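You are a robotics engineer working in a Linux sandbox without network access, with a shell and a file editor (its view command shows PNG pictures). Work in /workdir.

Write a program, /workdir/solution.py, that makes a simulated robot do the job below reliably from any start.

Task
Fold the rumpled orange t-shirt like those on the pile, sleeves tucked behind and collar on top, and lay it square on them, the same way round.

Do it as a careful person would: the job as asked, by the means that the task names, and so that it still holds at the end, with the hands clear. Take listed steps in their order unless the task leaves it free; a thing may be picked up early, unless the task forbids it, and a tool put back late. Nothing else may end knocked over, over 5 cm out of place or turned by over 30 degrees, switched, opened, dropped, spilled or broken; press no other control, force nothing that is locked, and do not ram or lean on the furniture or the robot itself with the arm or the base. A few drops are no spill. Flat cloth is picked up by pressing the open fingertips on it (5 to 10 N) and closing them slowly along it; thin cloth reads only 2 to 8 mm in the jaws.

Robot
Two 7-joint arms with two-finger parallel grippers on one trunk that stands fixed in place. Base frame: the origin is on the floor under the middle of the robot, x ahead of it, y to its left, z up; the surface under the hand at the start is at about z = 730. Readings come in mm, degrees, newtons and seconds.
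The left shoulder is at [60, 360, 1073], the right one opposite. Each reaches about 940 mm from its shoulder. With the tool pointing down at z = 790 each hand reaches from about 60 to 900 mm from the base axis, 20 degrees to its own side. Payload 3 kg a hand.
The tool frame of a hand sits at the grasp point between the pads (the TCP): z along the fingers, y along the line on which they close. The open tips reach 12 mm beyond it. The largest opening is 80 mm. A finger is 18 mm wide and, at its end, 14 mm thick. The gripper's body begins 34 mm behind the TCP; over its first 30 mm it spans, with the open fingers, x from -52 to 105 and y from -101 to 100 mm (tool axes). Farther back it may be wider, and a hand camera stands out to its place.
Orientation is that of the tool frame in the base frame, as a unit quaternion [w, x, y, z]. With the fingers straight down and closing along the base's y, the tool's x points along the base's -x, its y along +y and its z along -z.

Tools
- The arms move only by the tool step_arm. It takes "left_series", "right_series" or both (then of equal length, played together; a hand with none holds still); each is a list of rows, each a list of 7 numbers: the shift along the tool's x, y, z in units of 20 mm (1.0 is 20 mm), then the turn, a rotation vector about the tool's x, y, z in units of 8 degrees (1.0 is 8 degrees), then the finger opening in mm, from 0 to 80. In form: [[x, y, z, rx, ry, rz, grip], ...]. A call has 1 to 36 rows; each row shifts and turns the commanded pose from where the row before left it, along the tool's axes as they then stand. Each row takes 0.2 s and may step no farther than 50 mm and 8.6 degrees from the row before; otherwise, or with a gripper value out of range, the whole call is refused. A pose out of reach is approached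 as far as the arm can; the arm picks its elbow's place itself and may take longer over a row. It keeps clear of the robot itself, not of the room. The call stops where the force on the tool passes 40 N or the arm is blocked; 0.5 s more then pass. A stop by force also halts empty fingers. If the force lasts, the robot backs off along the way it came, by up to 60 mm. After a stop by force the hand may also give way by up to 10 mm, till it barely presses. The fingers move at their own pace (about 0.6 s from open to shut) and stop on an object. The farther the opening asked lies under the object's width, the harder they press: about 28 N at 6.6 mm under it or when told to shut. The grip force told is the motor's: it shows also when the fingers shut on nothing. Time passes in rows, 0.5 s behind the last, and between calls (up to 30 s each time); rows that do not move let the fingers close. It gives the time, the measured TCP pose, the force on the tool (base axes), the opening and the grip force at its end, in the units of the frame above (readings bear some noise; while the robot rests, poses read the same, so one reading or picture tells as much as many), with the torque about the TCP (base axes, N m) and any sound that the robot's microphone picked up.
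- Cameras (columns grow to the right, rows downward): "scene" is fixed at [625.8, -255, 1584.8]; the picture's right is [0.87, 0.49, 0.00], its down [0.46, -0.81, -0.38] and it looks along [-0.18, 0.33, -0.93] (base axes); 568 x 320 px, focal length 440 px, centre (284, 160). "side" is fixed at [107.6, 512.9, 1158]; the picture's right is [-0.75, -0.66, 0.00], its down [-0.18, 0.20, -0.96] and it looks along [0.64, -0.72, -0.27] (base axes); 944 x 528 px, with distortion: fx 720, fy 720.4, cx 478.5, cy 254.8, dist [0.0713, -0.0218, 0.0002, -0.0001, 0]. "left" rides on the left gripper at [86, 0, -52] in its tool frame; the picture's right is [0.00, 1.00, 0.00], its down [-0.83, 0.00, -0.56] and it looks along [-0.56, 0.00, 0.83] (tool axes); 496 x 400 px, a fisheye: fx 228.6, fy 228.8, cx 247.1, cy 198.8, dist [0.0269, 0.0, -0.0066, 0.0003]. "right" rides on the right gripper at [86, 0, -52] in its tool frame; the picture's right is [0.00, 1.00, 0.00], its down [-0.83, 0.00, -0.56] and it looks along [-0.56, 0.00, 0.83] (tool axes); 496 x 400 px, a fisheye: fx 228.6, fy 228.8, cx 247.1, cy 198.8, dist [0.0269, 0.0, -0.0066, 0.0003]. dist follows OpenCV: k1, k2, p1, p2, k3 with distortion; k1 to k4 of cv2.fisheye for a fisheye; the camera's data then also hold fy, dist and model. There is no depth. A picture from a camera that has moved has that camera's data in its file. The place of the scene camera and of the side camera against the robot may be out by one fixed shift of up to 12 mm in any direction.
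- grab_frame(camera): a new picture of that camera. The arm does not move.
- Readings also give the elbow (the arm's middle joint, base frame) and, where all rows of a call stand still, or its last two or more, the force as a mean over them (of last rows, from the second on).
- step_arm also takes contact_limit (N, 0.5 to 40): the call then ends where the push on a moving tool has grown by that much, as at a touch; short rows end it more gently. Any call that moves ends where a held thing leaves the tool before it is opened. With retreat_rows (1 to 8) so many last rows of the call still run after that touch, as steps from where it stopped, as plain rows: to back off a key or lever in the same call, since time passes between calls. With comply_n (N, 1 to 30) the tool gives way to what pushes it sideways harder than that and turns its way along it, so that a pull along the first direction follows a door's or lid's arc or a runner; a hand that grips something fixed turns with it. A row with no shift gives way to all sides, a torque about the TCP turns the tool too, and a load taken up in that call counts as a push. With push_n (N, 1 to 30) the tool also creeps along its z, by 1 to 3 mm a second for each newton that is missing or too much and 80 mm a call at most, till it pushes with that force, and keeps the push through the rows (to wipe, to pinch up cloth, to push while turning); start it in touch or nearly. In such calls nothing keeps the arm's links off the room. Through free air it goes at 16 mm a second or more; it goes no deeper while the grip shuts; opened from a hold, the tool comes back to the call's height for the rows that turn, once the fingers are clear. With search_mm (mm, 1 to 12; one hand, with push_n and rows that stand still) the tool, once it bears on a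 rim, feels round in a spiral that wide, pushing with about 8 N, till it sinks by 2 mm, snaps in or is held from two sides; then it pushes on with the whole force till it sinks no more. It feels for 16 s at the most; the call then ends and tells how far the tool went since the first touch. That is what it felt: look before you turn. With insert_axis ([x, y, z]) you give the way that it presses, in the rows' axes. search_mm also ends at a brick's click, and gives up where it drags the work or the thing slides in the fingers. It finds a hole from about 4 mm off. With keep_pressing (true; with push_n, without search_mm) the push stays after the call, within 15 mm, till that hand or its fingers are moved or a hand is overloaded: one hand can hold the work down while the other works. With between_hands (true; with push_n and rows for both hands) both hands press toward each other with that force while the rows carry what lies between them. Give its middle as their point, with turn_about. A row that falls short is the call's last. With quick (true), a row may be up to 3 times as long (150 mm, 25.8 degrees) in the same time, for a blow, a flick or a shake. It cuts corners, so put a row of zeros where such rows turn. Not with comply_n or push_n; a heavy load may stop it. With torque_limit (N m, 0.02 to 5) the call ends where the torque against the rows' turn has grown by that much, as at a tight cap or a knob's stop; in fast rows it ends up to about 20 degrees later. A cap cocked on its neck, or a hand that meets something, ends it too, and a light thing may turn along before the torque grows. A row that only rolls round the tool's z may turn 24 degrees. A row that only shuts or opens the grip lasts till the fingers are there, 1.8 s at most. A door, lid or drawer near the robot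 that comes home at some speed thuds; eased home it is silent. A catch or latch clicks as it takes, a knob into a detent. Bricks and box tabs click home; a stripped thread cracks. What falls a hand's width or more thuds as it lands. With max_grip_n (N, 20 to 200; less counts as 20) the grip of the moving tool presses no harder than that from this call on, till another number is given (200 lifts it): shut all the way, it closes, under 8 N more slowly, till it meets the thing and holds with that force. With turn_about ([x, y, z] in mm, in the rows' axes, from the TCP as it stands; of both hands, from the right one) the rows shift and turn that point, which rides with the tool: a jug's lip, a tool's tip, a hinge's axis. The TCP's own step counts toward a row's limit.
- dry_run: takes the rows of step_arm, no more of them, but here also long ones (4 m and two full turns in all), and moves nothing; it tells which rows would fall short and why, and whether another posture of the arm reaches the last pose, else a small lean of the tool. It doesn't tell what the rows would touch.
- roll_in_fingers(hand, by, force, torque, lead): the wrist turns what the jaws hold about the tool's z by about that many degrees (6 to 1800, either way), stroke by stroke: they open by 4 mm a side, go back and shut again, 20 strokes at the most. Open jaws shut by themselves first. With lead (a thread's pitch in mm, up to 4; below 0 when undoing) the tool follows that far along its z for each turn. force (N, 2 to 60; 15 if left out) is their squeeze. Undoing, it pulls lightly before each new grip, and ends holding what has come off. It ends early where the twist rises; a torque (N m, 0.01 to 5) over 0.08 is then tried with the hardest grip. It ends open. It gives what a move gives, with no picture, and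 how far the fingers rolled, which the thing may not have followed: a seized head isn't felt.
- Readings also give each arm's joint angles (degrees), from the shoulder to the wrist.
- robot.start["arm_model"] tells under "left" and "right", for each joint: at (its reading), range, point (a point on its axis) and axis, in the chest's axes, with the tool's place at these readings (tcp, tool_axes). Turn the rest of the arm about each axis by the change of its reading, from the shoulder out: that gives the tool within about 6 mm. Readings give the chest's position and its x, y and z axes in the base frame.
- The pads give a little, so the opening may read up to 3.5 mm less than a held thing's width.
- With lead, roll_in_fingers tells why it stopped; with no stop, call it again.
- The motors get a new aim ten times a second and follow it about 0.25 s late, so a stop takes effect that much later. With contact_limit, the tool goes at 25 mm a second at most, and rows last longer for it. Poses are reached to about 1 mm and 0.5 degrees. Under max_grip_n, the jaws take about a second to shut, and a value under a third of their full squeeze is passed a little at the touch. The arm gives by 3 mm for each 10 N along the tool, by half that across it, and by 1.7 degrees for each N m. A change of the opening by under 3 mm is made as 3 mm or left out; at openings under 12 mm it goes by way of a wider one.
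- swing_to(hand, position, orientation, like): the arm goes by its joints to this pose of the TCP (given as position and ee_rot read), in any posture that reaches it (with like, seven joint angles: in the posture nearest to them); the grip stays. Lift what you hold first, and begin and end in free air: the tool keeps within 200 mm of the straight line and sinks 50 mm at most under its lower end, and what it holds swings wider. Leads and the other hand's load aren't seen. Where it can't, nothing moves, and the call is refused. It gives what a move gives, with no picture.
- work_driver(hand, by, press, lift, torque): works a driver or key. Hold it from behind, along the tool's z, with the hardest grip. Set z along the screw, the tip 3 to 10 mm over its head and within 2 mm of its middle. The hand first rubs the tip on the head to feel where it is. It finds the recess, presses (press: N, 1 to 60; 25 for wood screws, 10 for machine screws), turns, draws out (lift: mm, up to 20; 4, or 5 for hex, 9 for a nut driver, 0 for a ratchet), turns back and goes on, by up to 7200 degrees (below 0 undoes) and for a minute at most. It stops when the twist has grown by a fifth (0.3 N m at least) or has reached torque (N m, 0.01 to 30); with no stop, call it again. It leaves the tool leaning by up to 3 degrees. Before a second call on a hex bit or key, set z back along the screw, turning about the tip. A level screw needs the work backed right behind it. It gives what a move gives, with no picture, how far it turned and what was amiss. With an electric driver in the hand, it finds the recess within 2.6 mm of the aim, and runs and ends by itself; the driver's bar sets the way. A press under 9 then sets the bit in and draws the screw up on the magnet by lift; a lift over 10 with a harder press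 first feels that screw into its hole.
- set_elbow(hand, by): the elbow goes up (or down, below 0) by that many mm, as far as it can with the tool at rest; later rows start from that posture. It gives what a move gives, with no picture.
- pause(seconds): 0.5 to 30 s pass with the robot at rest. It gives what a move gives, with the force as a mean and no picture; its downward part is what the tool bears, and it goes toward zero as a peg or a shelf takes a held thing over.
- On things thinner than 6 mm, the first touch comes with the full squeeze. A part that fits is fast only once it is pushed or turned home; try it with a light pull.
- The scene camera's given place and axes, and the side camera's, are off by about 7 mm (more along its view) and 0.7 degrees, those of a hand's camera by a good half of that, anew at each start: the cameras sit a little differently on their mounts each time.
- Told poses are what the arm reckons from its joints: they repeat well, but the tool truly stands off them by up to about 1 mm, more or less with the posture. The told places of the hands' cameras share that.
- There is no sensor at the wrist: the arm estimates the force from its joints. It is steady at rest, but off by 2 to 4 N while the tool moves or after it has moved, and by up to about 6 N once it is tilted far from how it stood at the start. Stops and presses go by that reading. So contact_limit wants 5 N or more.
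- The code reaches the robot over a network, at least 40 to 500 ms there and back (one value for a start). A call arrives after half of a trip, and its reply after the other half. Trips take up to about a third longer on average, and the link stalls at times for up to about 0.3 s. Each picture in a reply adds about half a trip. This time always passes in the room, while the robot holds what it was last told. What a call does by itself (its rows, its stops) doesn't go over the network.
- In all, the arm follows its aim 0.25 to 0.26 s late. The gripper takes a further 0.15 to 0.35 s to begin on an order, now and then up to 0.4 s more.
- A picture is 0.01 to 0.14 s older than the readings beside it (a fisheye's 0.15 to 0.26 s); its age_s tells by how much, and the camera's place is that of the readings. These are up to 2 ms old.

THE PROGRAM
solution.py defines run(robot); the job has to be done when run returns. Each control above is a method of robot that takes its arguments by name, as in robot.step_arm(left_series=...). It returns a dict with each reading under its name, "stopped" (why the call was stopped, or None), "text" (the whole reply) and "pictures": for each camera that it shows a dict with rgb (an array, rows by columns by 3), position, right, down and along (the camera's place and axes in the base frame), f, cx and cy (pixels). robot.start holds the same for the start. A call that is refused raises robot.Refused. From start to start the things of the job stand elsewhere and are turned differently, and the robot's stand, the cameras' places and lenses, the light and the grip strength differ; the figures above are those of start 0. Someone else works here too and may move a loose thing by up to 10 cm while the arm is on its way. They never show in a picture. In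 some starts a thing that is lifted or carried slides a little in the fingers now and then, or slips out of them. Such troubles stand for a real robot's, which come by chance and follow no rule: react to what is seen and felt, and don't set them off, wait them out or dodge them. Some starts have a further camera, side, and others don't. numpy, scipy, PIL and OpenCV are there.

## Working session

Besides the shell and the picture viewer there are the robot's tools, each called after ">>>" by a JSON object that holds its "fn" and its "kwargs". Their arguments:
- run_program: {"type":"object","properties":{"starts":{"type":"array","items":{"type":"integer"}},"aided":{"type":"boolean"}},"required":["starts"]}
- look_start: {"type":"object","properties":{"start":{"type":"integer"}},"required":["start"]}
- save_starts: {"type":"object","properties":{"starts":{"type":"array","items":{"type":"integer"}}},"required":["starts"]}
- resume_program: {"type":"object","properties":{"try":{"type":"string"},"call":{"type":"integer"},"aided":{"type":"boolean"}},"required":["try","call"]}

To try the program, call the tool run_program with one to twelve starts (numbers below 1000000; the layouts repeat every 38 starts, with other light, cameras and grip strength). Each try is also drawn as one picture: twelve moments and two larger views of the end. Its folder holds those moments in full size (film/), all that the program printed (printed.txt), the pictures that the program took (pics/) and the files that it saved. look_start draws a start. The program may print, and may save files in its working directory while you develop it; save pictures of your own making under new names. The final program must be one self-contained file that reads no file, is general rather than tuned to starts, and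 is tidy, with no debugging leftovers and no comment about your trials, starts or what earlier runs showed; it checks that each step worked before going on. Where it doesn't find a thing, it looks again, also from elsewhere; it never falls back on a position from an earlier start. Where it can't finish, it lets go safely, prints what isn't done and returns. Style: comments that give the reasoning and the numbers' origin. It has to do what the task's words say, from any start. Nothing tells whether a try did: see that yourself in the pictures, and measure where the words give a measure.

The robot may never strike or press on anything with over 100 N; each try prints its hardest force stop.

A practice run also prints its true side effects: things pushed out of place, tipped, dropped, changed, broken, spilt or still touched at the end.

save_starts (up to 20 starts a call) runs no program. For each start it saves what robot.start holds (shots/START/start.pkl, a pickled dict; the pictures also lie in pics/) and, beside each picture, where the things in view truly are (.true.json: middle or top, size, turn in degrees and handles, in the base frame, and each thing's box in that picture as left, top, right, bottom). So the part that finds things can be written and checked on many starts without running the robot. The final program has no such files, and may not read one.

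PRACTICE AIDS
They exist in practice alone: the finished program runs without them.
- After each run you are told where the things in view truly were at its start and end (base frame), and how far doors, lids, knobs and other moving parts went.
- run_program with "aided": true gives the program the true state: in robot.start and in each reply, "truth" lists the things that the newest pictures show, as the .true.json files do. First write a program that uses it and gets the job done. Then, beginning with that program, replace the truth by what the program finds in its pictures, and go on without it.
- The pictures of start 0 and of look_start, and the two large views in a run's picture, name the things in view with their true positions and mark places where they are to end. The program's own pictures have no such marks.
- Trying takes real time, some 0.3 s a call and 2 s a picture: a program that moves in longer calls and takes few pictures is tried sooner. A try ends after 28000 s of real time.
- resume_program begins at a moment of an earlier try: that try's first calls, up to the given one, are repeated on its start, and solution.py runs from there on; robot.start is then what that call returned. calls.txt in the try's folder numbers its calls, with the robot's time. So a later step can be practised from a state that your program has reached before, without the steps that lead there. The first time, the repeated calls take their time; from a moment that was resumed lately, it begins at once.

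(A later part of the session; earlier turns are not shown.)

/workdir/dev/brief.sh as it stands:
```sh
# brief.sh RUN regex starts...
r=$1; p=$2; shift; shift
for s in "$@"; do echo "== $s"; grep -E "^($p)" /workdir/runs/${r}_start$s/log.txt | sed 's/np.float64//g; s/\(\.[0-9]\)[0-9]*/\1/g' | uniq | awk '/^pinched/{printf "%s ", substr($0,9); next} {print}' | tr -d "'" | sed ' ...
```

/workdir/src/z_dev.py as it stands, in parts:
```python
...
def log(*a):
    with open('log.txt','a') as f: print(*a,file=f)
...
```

```bash
cd /workdir; grep -A22 "ATTEMPT END" runs/027_start0/log.txt | cut -c1-200 | tail -9; grep -B14 "pinch caught" runs/027_start0/log.txt | cut -c1-200; sh dev/brief.sh 027 'variant|folded|stack|regrasp|TROUBLE|half seen|again|tail' 0 6 11 14 32 25 22 30 33 5 12 19 | grep -v "pinch caught\|neatly"; python3 dev/sheet.py 027 all 'd\d\d_strip' 4 270 0.88
```

```text
#136 [2120s t=329.1] step 6  | r [706,-301,814] F[0,0,2] w60.1 q[8,38,-4,104,4,38,-42] 
#137 [2126s t=331.4] step 4 {'push_n': 7.0} | r [706,-300,809] F[-1,-1,0] w0.0 q[9,38,-4,104,3,37,-42] 
pinched {'right': 0.0}
#138 [2129s t=332.9] step 3  | r [707,-300,837] F[2,0,-1] w72.3 q[8,35,-4,104,3,41,-42] 
#139 [2134s t=334.6] step 4  | r [706,-301,813] F[0,1,2] w72.3 q[8,38,-3,104,3,38,-42] 
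#140 [2144s t=337.1] step 4 {'push_n': 7.0} | r [707,-300,804] F[1,0,2] w0.0 q[8,39,-3,104,3,37,-42] 
pinched {'right': 0.0}
#141 [2146s t=338.6] step 3  | r [706,-300,837] F[0,0,0] w79.5 q[8,35,-3,105,3,40,-42] 
#142 [2150s t=340.2] step 4  | r [706,-300,814] F[0,1,2] w79.5 q[8,38,-3,104,3,38,-42] 
#134 [2109s t=324.0] swin 0 {'hand': 'left'} | l [430,560,1130] F[0,-2,-1] w79.5 q[-27,-25,-2,135,-1,69,-118] 
#135 [2114s t=327.1] step 11  | r [705,-299,860] F[2,0,1] w60.1 q[9,33,-4,105,3,43,-42] 
#136 [2120s t=329.1] step 6  | r [706,-301,814] F[0,0,2] w60.1 q[8,38,-4,104,4,38,-42] 
#137 [2126s t=331.4] step 4 {'push_n': 7.0} | r [706,-300,809] F[-1,-1,0] w0.0 q[9,38,-4,104,3,37,-42] 
pinched {'right': 0.0}
#138 [2129s t=332.9] step 3  | r [707,-300,837] F[2,0,-1] w72.3 q[8,35,-4,104,3,41,-42] 
#139 [2134s t=334.6] step 4  | r [706,-301,813] F[0,1,2] w72.3 q[8,38,-3,104,3,38,-42] 
#140 [2144s t=337.1] step 4 {'push_n': 7.0} | r [707,-300,804] F[1,0,2] w0.0 q[8,39,-3,104,3,37,-42] 
pinched {'right': 0.0}
#141 [2146s t=338.6] step 3  | r [706,-300,837] F[0,0,0] w79.5 q[8,35,-3,105,3,40,-42] 
#142 [2150s t=340.2] step 4  | r [706,-300,814] F[0,1,2] w79.5 q[8,38,-3,104,3,38,-42] 
#143 [2164s t=342.9] step 4 {'push_n': 7.0} | r [706,-300,809] F[1,0,2] w0.0 q[8,38,-3,104,3,38,-42] 
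pinched {'right': 0.0}
#144 [2166s t=344.3] step 3  | r [706,-301,837] F[2,0,1] w79.5 q[8,35,-3,104,3,40,-42] 
TROUBLE a pinch caught nothing ['run', 'work', 'find_shirt', 'pinch']
== 0
tail [546. -78.] 408
variant far W
folded [477. 121.] 89.8 length 485 widths [197, 203, 205, 211, 209, 207, 209] widest 107
half seen -4
folded [479. 184.] 87.8 length 250 widths [215, 213, 213, 211, 211, 210, 211] widest 109
folded [478. 185.] 87.4 length 251 widths [216, 213, 213, 211, 212, 209, 211] widest 110
variant carry 48 free 205 skew -6 brush 0
stack along -140 120 across -116 116 print [([20.0, -15.0], 1.3, [105.0, 134.0])]
== 6
tail [424. -80.] 410
variant far Z1
folded [338. 127.] 92.7 length 478 widths [203, 195, 195, 193, 196, 201, 217] widest 122
half seen 0
folded [350. 100.] 91.2 length 254 widths [205, 205, 205, 207, 211, 213, 221] widest 114
folded [350. 100.] 91.4 length 253 widths [203, 205, 205, 209, 212, 213, 221] widest 114
variant carry 48 free 213 skew -7 brush 1
stack along -147 123 across -129 107 print [([17.0, -16.0], -4.2, [104.0, 144.0])]
== 11
tail [660.  -8.] 404
variant far Z2
folded [625. 178.] 87.6 length 464 widths [195, 202, 203, 203, 203, 207, 226] widest 120
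half seen -9
folded [629. 269.] 74.5 length 235 widths [202, 208, 210, 214, 216, 230, 236] widest 120
TROUBLE the fold came out crooked [run, work, __init__]
tail [728.  88.] 318
again []
tail [632.  96.] 304
again []
tail [684.  42.] 358
again [array([784.        , 357.9])]
tail [688.  22.] 377
again []
tail [630.  42.] 361
again [array([754.7, 387.2])]
tail [714.  18.] 385
variant far Y
folded [627. 177.] 89.1 length 464 widths [195, 203, 217, 219, 215, 209, 203] widest 112
half seen -17
folded [628. 252.] 91.3 length 231 widths [231, 227, 225, 219, 213, 211, 205] widest 116
folded [627. 251.] 91.7 length 237 widths [223, 225, 225, 219, 213, 209, 207] widest 116
variant carry 48 free 193 skew 10 brush 1
stack along -125 129 across -118 112 print [([35.0, -29.0], 13.6, [102.0, 130.0])]
stack along -125 126 across -120 111 print []
== 14
tail [394. -44.] 379
variant far X
regrasp 0.0
folded [394. 124.] 91.9 length 473 widths [199, 213, 214, 219, 215, 217, 216] widest 111
half seen 7
folded [404. 136.] 97.7 length 238 widths [220, 218, 218, 218, 220, 221, 229] widest 117
folded [403. 136.] 97.7 length 238 widths [220, 218, 218, 218, 220, 222, 230] widest 117
variant carry 48 free 193 skew 2 brush 1
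stack along -129 122 across -120 113 print [([26.0, -19.0], 16.6, [105.0, 128.0])]
== 32
tail [528. -68.] 400
variant far H
folded [533. 139.] 90.6 length 468 widths [199, 207, 213, 221, 221, 219, 219] widest 113
half seen -5
folded [536. 215.] 91.6 length 241 widths [211, 223, 221, 223, 223, 221, 221] widest 116
folded [537. 214.] 91.0 length 241 widths [213, 223, 223, 223, 223, 223, 221] widest 116
variant carry 48 free 194 skew -3 brush 0
stack along -120 123 across -126 123 print [([31.0, -19.0], 6.6, [100.0, 125.0])]
== 25
tail [412.  36.] 395
variant far Y
folded [386. 215.] 94.5 length 467 widths [203, 220, 224, 219, 214, 206, 191] widest 120
half seen -19
folded [393. 117.] 91.5 length 236 widths [211, 215, 223, 225, 225, 226, 225] widest 117
folded [394. 116.] 92.1 length 234 widths [211, 217, 225, 225, 225, 225, 226] widest 115
variant carry 48 free 188 skew -5 brush 1
stack along -135 111 across -120 119 print [([12.0, -23.0], 2.5, [103.0, 136.0])]
== 22
tail [550. -28.] 400
variant far W
folded [521. 144.] 90.2 length 473 widths [199, 201, 205, 209, 207, 205, 203] widest 105
half seen -3
folded [526. 221.] 89.9 length 239 widths [207, 209, 207, 209, 209, 211, 209] widest 106
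folded [526. 221.] 89.5 length 240 widths [207, 207, 207, 209, 209, 209, 209] widest 105
variant carry 40 free 203 skew -7 brush 1
stack along -137 115 across -110 116 print [([18.0, -11.0], 7.2, [102.0, 124.0])]
== 30
tail [528. -68.] 400
variant far Z1
folded [518. 143.] 89.0 length 465 widths [193, 193, 197, 193, 189, 205, 221] widest 119
half seen -6
folded [520. 219.] 86.0 length 238 widths [190, 195, 198, 201, 208, 209, 217] widest 113
folded [520. 218.] 85.6 length 238 widths [190, 196, 197, 202, 206, 209, 216] widest 112
variant carry 40 free 203 skew -8 brush 0
stack along -133 110 across -114 124 print []
== 33
tail [594. -46.] 402
variant far Z2
folded [528. 142.] 88.6 length 471 widths [203, 199, 199, 199, 195, 205, 221] widest 121
half seen -1
folded [533. 227.] 86.9 length 245 widths [208, 211, 214, 213, 216, 217, 222] widest 113
folded [532. 227.] 87.4 length 244 widths [207, 211, 214, 215, 215, 219, 221] widest 115
variant carry 40 free 208 skew -5 brush 1
stack along -140 124 across -118 117 print [([15.0, -8.0], -3.1, [101.0, 149.0])]
== 5
tail [528. -54.] 385
variant far X
regrasp 0.0
folded [535. 137.] 90.7 length 475 widths [203, 213, 211, 215, 215, 211, 209] widest 111
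half seen -12
folded [540. 222.] 91.6 length 245 widths [203, 225, 223, 221, 221, 217, 223] widest 116
folded [541. 222.] 90.1 length 247 widths [193, 225, 223, 221, 221, 219, 225] widest 117
variant carry 40 free 209 skew -9 brush 0
stack along -138 108 across -118 121 print []
== 12
tail [486. -80.] 411
variant far H
folded [474. 124.] 89.9 length 481 widths [205, 209, 213, 215, 215, 215, 217] widest 108
half seen 12
folded [482. 190.] 90.2 length 245 widths [217, 215, 217, 215, 217, 217, 217] widest 110
folded [482. 190.] 89.3 length 245 widths [215, 215, 217, 217, 215, 217, 217] widest 109
variant carry 40 free 210 skew -6 brush 1
stack along -144 126 across -127 115 print [([19.0, -16.0], -4.0, [107.0, 142.0])]
== 19
tail [548. -74.] 405
variant far Y
folded [538. 149.] 94.8 length 470 widths [217, 219, 224, 222, 216, 214, 198] widest 118
half seen 8
folded [534. 230.] 104.4 length 245 widths [219, 215, 214, 205, 207, 210, 216] widest 113
folded [534. 230.] 103.9 length 244 widths [220, 213, 213, 206, 208, 209, 211] widest 114
variant carry 40 free 207 skew 8 brush 0
stack along -130 130 across -123 109 print [([34.0, -10.0], 8.8, [100.0, 135.0])]
```

View /workdir/view/a.jpg

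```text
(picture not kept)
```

```bash
cd /workdir; python3 dev/sheet.py 027 all 'd\d\d_end' 5 170 1.1; cp view/a.jpg view/end.jpg; cat > dev/first.py <<'EOF'
"true state in the pile's frame at each 'stack' line (and before a brush)"
import sys,glob,re,numpy as np
def way(a): return np.array([np.cos(np.radians(a)),np.sin(np.radians(a))])
def show(l,P):
    g=lambda k:np.array(eval(re.search(r'\b'+k+r'=(\S+)',l).group(1)),float)
    o=np.array(eval(P[0])); a=float(P[1])
    f=lambda p:np.column_stack([(np.atleast_2d(p)[:,:2]-o)@way(a),(np.atleast_2d(p)[:,:2]-o)@way(a+90),np.atleast_2d(p)[:,2]-771]).round().astype(int)
    c=f(g('corners')); c=c[np.argsort(np.arctan2(c[:,1],c[:,0]))]
    return ' '.join(map(str,['corners',str(c.tolist()).replace(' ',''),'top',int(g('top_z')-771),'hem',str(f(g('own_corners'))[:2].tolist()).replace(' ',''),'neck',str(f(g('neck'))[0].tolist()).replace(' ','')]))
for d in sorted(glob.glob(f'/workdir/runs/{sys.argv[1]}_start*'),key=lambda d:int(d.split('start')[1])):
    last=P=None; v=''; brush=False
    for l in open(d+'/log.txt'):
        if l.startswith('variant'): v+=' '+l[8:].strip().replace('carry ','').replace('far ','')
        if l.startswith('before brush'): brush=True
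        if ' pic ' in l:
            if ' P[' in l: P=re.findall(r'P(\[[-\d,]+\])(-?\d+)',l)[0]
            if 'corners' in l:
                last=l
                if brush: print(d.split('start')[1],' pre',show(last,P)); brush=False
        if l.startswith('stack') and last: print(d.split('start')[1],show(last,P),v); v=''
EOF
python3 dev/first.py 027; for s in 0 6 11 14 32 25 22 30 33 5 12 19; do echo -n "$s: "; grep -B4 -E "^folded" runs/027_start$s/log.txt | grep -o "top_z=[0-9]*" | tr '\n' ' '; grep -m1 "variant far" runs/027_start$s/log.txt; done
```

```text
0 corners [[-131,-96,20],[89,-112,-1],[101,101,16],[-121,100,20]] top 39 hem [[60,112,5],[63,-71,5]] neck [112,-6,2]  W 48 free 205 skew -6 brush 0
5 corners [[-119,-107,27],[102,-88,1],[100,111,2],[-137,108,19]] top 36 hem [[67,109,-3],[77,-73,6]] neck [98,52,2]  X 40 free 209 skew -9 brush 0
6  pre corners [[-130,-95,17],[79,-129,-6],[109,100,11],[-114,99,26]] top 34 hem [[70,67,7],[44,-84,5]] neck [115,-16,2]
6 corners [[-134,-95,11],[79,-129,-6],[109,100,11],[-116,100,24]] top 34 hem [[70,67,7],[44,-84,5]] neck [115,-16,2]  Z1 48 free 213 skew -7 brush 1
11  pre corners [[-96,-114,21],[113,-107,-5],[108,97,5],[-108,108,17]] top 43 hem [[55,100,3],[74,-71,4]] neck [124,17,-2]
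11 corners [[-99,-114,17],[113,-107,-5],[108,97,5],[-110,108,25]] top 43 hem [[55,100,3],[74,-71,4]] neck [124,17,-2]  Z2 Y 48 free 193 skew 10 brush 1
11 corners [[-98,-115,17],[113,-109,-5],[108,97,5],[-111,107,25]] top 42 hem [[56,100,2],[74,-70,5]] neck [125,17,-3] 
12  pre corners [[-132,-106,26],[92,-123,1],[105,108,12],[-119,97,5]] top 36 hem [[69,94,12],[53,-88,2]] neck [116,-5,2]
12 corners [[-132,-106,25],[92,-123,1],[105,108,12],[-108,107,27]] top 36 hem [[69,94,12],[53,-88,2]] neck [116,-5,2]  H 40 free 210 skew -6 brush 1
14  pre corners [[-92,-111,19],[131,-74,10],[113,104,1],[-126,93,28]] top 38 hem [[69,73,14],[91,-70,6]] neck [112,45,2]
14 corners [[-91,-117,32],[131,-74,11],[113,104,1],[-132,93,21]] top 34 hem [[69,73,14],[91,-70,6]] neck [112,45,2]  X 48 free 193 skew 2 brush 1
19 corners [[-93,-118,26],[125,-92,4],[124,93,-9],[-120,98,21]] top 37 hem [[75,74,7],[83,-107,1]] neck [124,33,-4]  Y 40 free 207 skew 8 brush 0
22  pre corners [[-123,-94,25],[77,-107,11],[103,98,12],[-116,105,17]] top 41 hem [[77,71,7],[63,-64,5]] neck [107,15,2]
22 corners [[-125,-94,23],[77,-107,11],[103,98,12],[-117,105,15]] top 41 hem [[77,71,7],[63,-64,5]] neck [107,15,2]  W 40 free 203 skew -7 brush 1
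25  pre corners [[-96,-117,34],[108,-94,12],[75,120,-16],[-120,98,17]] top 43 hem [[73,112,3],[95,-58,11]] neck [100,16,2]
25 corners [[-114,-121,22],[108,-94,15],[76,120,-16],[-133,96,21]] top 36 hem [[73,112,3],[95,-58,12]] neck [100,16,2]  Y 48 free 188 skew -5 brush 1
30 corners [[-130,-62,20],[66,-110,22],[93,128,16],[-118,108,21]] top 46 hem [[79,113,-3],[72,-67,21]] neck [101,10,4]  Z1 40 free 203 skew -8 brush 0
32 corners [[-111,-105,22],[115,-99,5],[106,108,15],[-103,117,10]] top 38 hem [[97,83,2],[82,-106,-1]] neck [122,12,0]  H 48 free 194 skew -3 brush 0
33  pre corners [[-127,-99,24],[85,-117,6],[102,108,11],[-119,104,19]] top 41 hem [[70,80,5],[60,-56,3]] neck [111,1,2]
33 corners [[-127,-99,24],[85,-117,6],[102,108,11],[-120,105,18]] top 41 hem [[70,80,5],[60,-56,3]] neck [111,1,2]  Z2 40 free 208 skew -5 brush 1
0: top_z=769 top_z=779 top_z=779 variant far W
6: top_z=778 top_z=769 top_z=769 variant far Z1
11: top_z=769 top_z=773 top_z=767 top_z=777 top_z=777 variant far Z2
14: top_z=765 top_z=777 top_z=777 variant far X
32: top_z=772 top_z=779 top_z=779 variant far H
25: top_z=770 top_z=780 variant far Y
22: top_z=774 top_z=785 top_z=785 variant far W
30: top_z=767 top_z=773 top_z=773 variant far Z1
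33: top_z=769 top_z=769 top_z=769 variant far Z2
5: top_z=770 top_z=779 top_z=779 variant far X
12: top_z=765 top_z=773 top_z=773 variant far H
19: top_z=775 top_z=771 top_z=771 variant far Y
```

View /workdir/view/end.jpg

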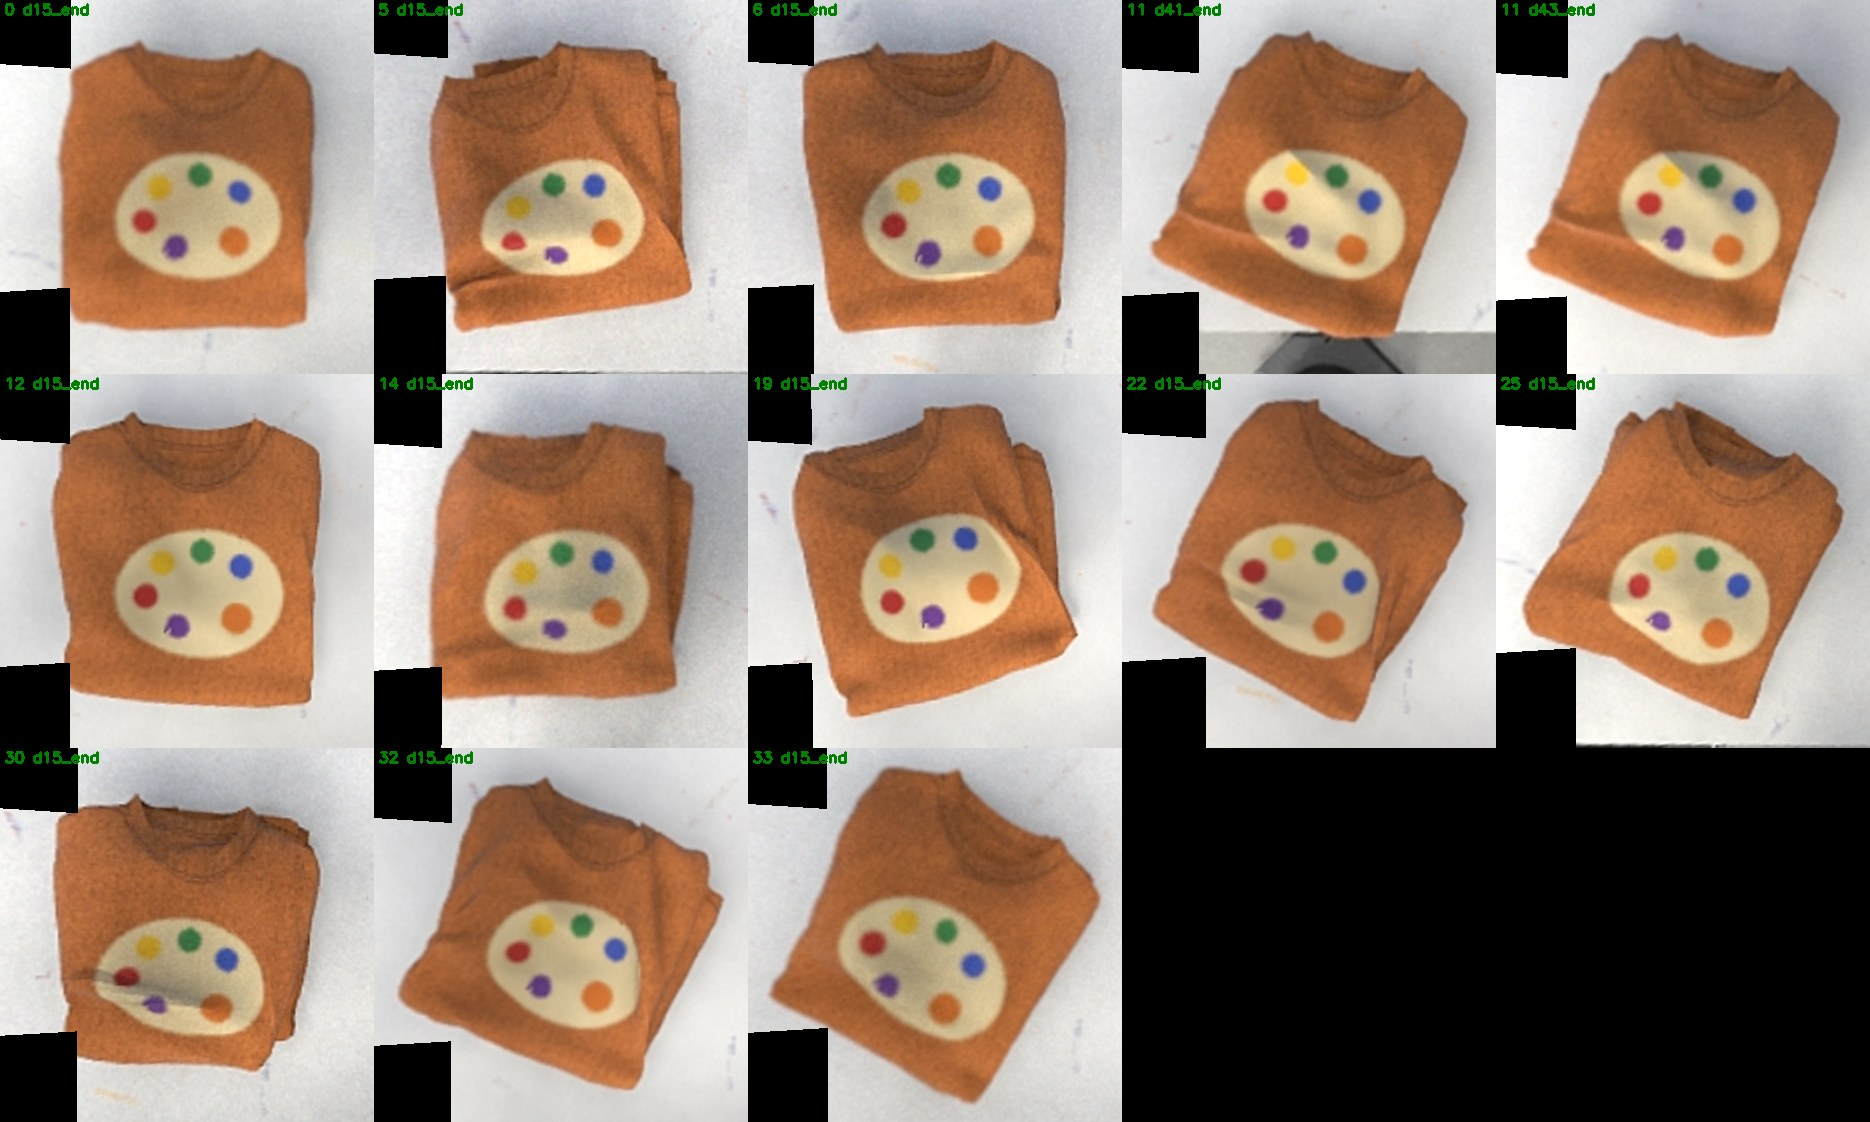

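```bash
cd /workdir; python3 dev/mid.py 027 5,14,19,32,22,30,0,12,6,33; cp view/a.jpg view/mid.jpg; python3 dev/sides.py 027 'carry_side|carry_scene' 5; cat dev/sides.py
```

```text
5 [535. 137.] 90.7 length 475 widths [203, 213, 211, 215, 215, 211, 209] widest 111 [533. 343.] drawn 32 skew 3
14 [394. 124.] 91.9 length 473 widths [199, 213, 214, 219, 215, 217, 216] widest 111 [390. 249.] drawn 111 skew 4
19 [538. 149.] 94.8 length 470 widths [217, 219, 224, 222, 216, 214, 198] widest 118 [521. 345.] drawn 38 skew 6
32 [533. 139.] 90.6 length 468 widths [199, 207, 213, 221, 221, 219, 219] widest 113 [531. 343.] drawn 30 skew -1
22 [521. 144.] 90.2 length 473 widths [199, 201, 205, 209, 207, 205, 203] widest 105 [520. 341.] drawn 39 skew 1
30 [518. 143.] 89.0 length 465 widths [193, 193, 197, 193, 189, 205, 221] widest 119 [521. 341.] drawn 34 skew -4
0 [477. 121.] 89.8 length 485 widths [197, 203, 205, 211, 209, 207, 209] widest 107 [477. 308.] drawn 56 skew -2
12 [474. 124.] 89.9 length 481 widths [205, 209, 213, 215, 215, 215, 217] widest 108 [474. 306.] drawn 58 skew 1
6 [338. 127.] 92.7 length 478 widths [203, 195, 195, 193, 196, 201, 217] widest 122 [333. 217.] drawn 149 skew -1
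33 [528. 142.] 88.6 length 471 widths [203, 199, 199, 199, 195, 205, 221] widest 121 [533. 344.] drawn 33 skew -3
"sides.py RUN regex cols [starts]: enlarged crops of the side camera's pictures round the orange things"
import sys,glob,re,cv2,numpy as np
run,pat,cols=sys.argv[1],re.compile(sys.argv[2]),int(sys.argv[3]); ims=[]
ds=sorted(glob.glob(f'/workdir/runs/{run}_start*'),key=lambda d:int(d.split('start')[1]))
if len(sys.argv)>4: ds=[d for d in ds if d.split('start')[1] in sys.argv[4].split(',')]
for d in ds:
    fs=[f for f in sorted(glob.glob(d+'/s*.jpg')) if pat.search(f)]
    for f in fs[-1:]:
        im=cv2.imread(f); b,g,r=[im[...,k].astype(float)+3 for k in range(3)]
        m=cv2.morphologyEx(((r/g>1.45)&(g/b>1.2)&(r>70)).astype(np.uint8),cv2.MORPH_OPEN,np.ones((5,5)))
        n,lab,st,c=cv2.connectedComponentsWithStats(m)
        if n<2: continue
        x,y,w,h,_=st[1+np.argmax(st[1:,4])]; W=max(w*1.15,h*1.8); k=470/W
        o=cv2.warpAffine(im,np.array([[k,0,235-k*(x+w/2)],[0,k,140-k*(y+h/2)]]),(470,280),flags=cv2.INTER_CUBIC)
        cv2.putText(o,d.split('start')[1]+' '+f.split('/')[-1][:-4],(4,14),0,0.5,(0,160,0),2); ims.append(o)
while len(ims)%cols: ims.append(ims[0]*0)
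cv2.imwrite('/workdir/view/a.jpg',np.vstack([np.hstack(ims[i:i+cols]) for i in range(0,len(ims),cols)]),[1,88])
```

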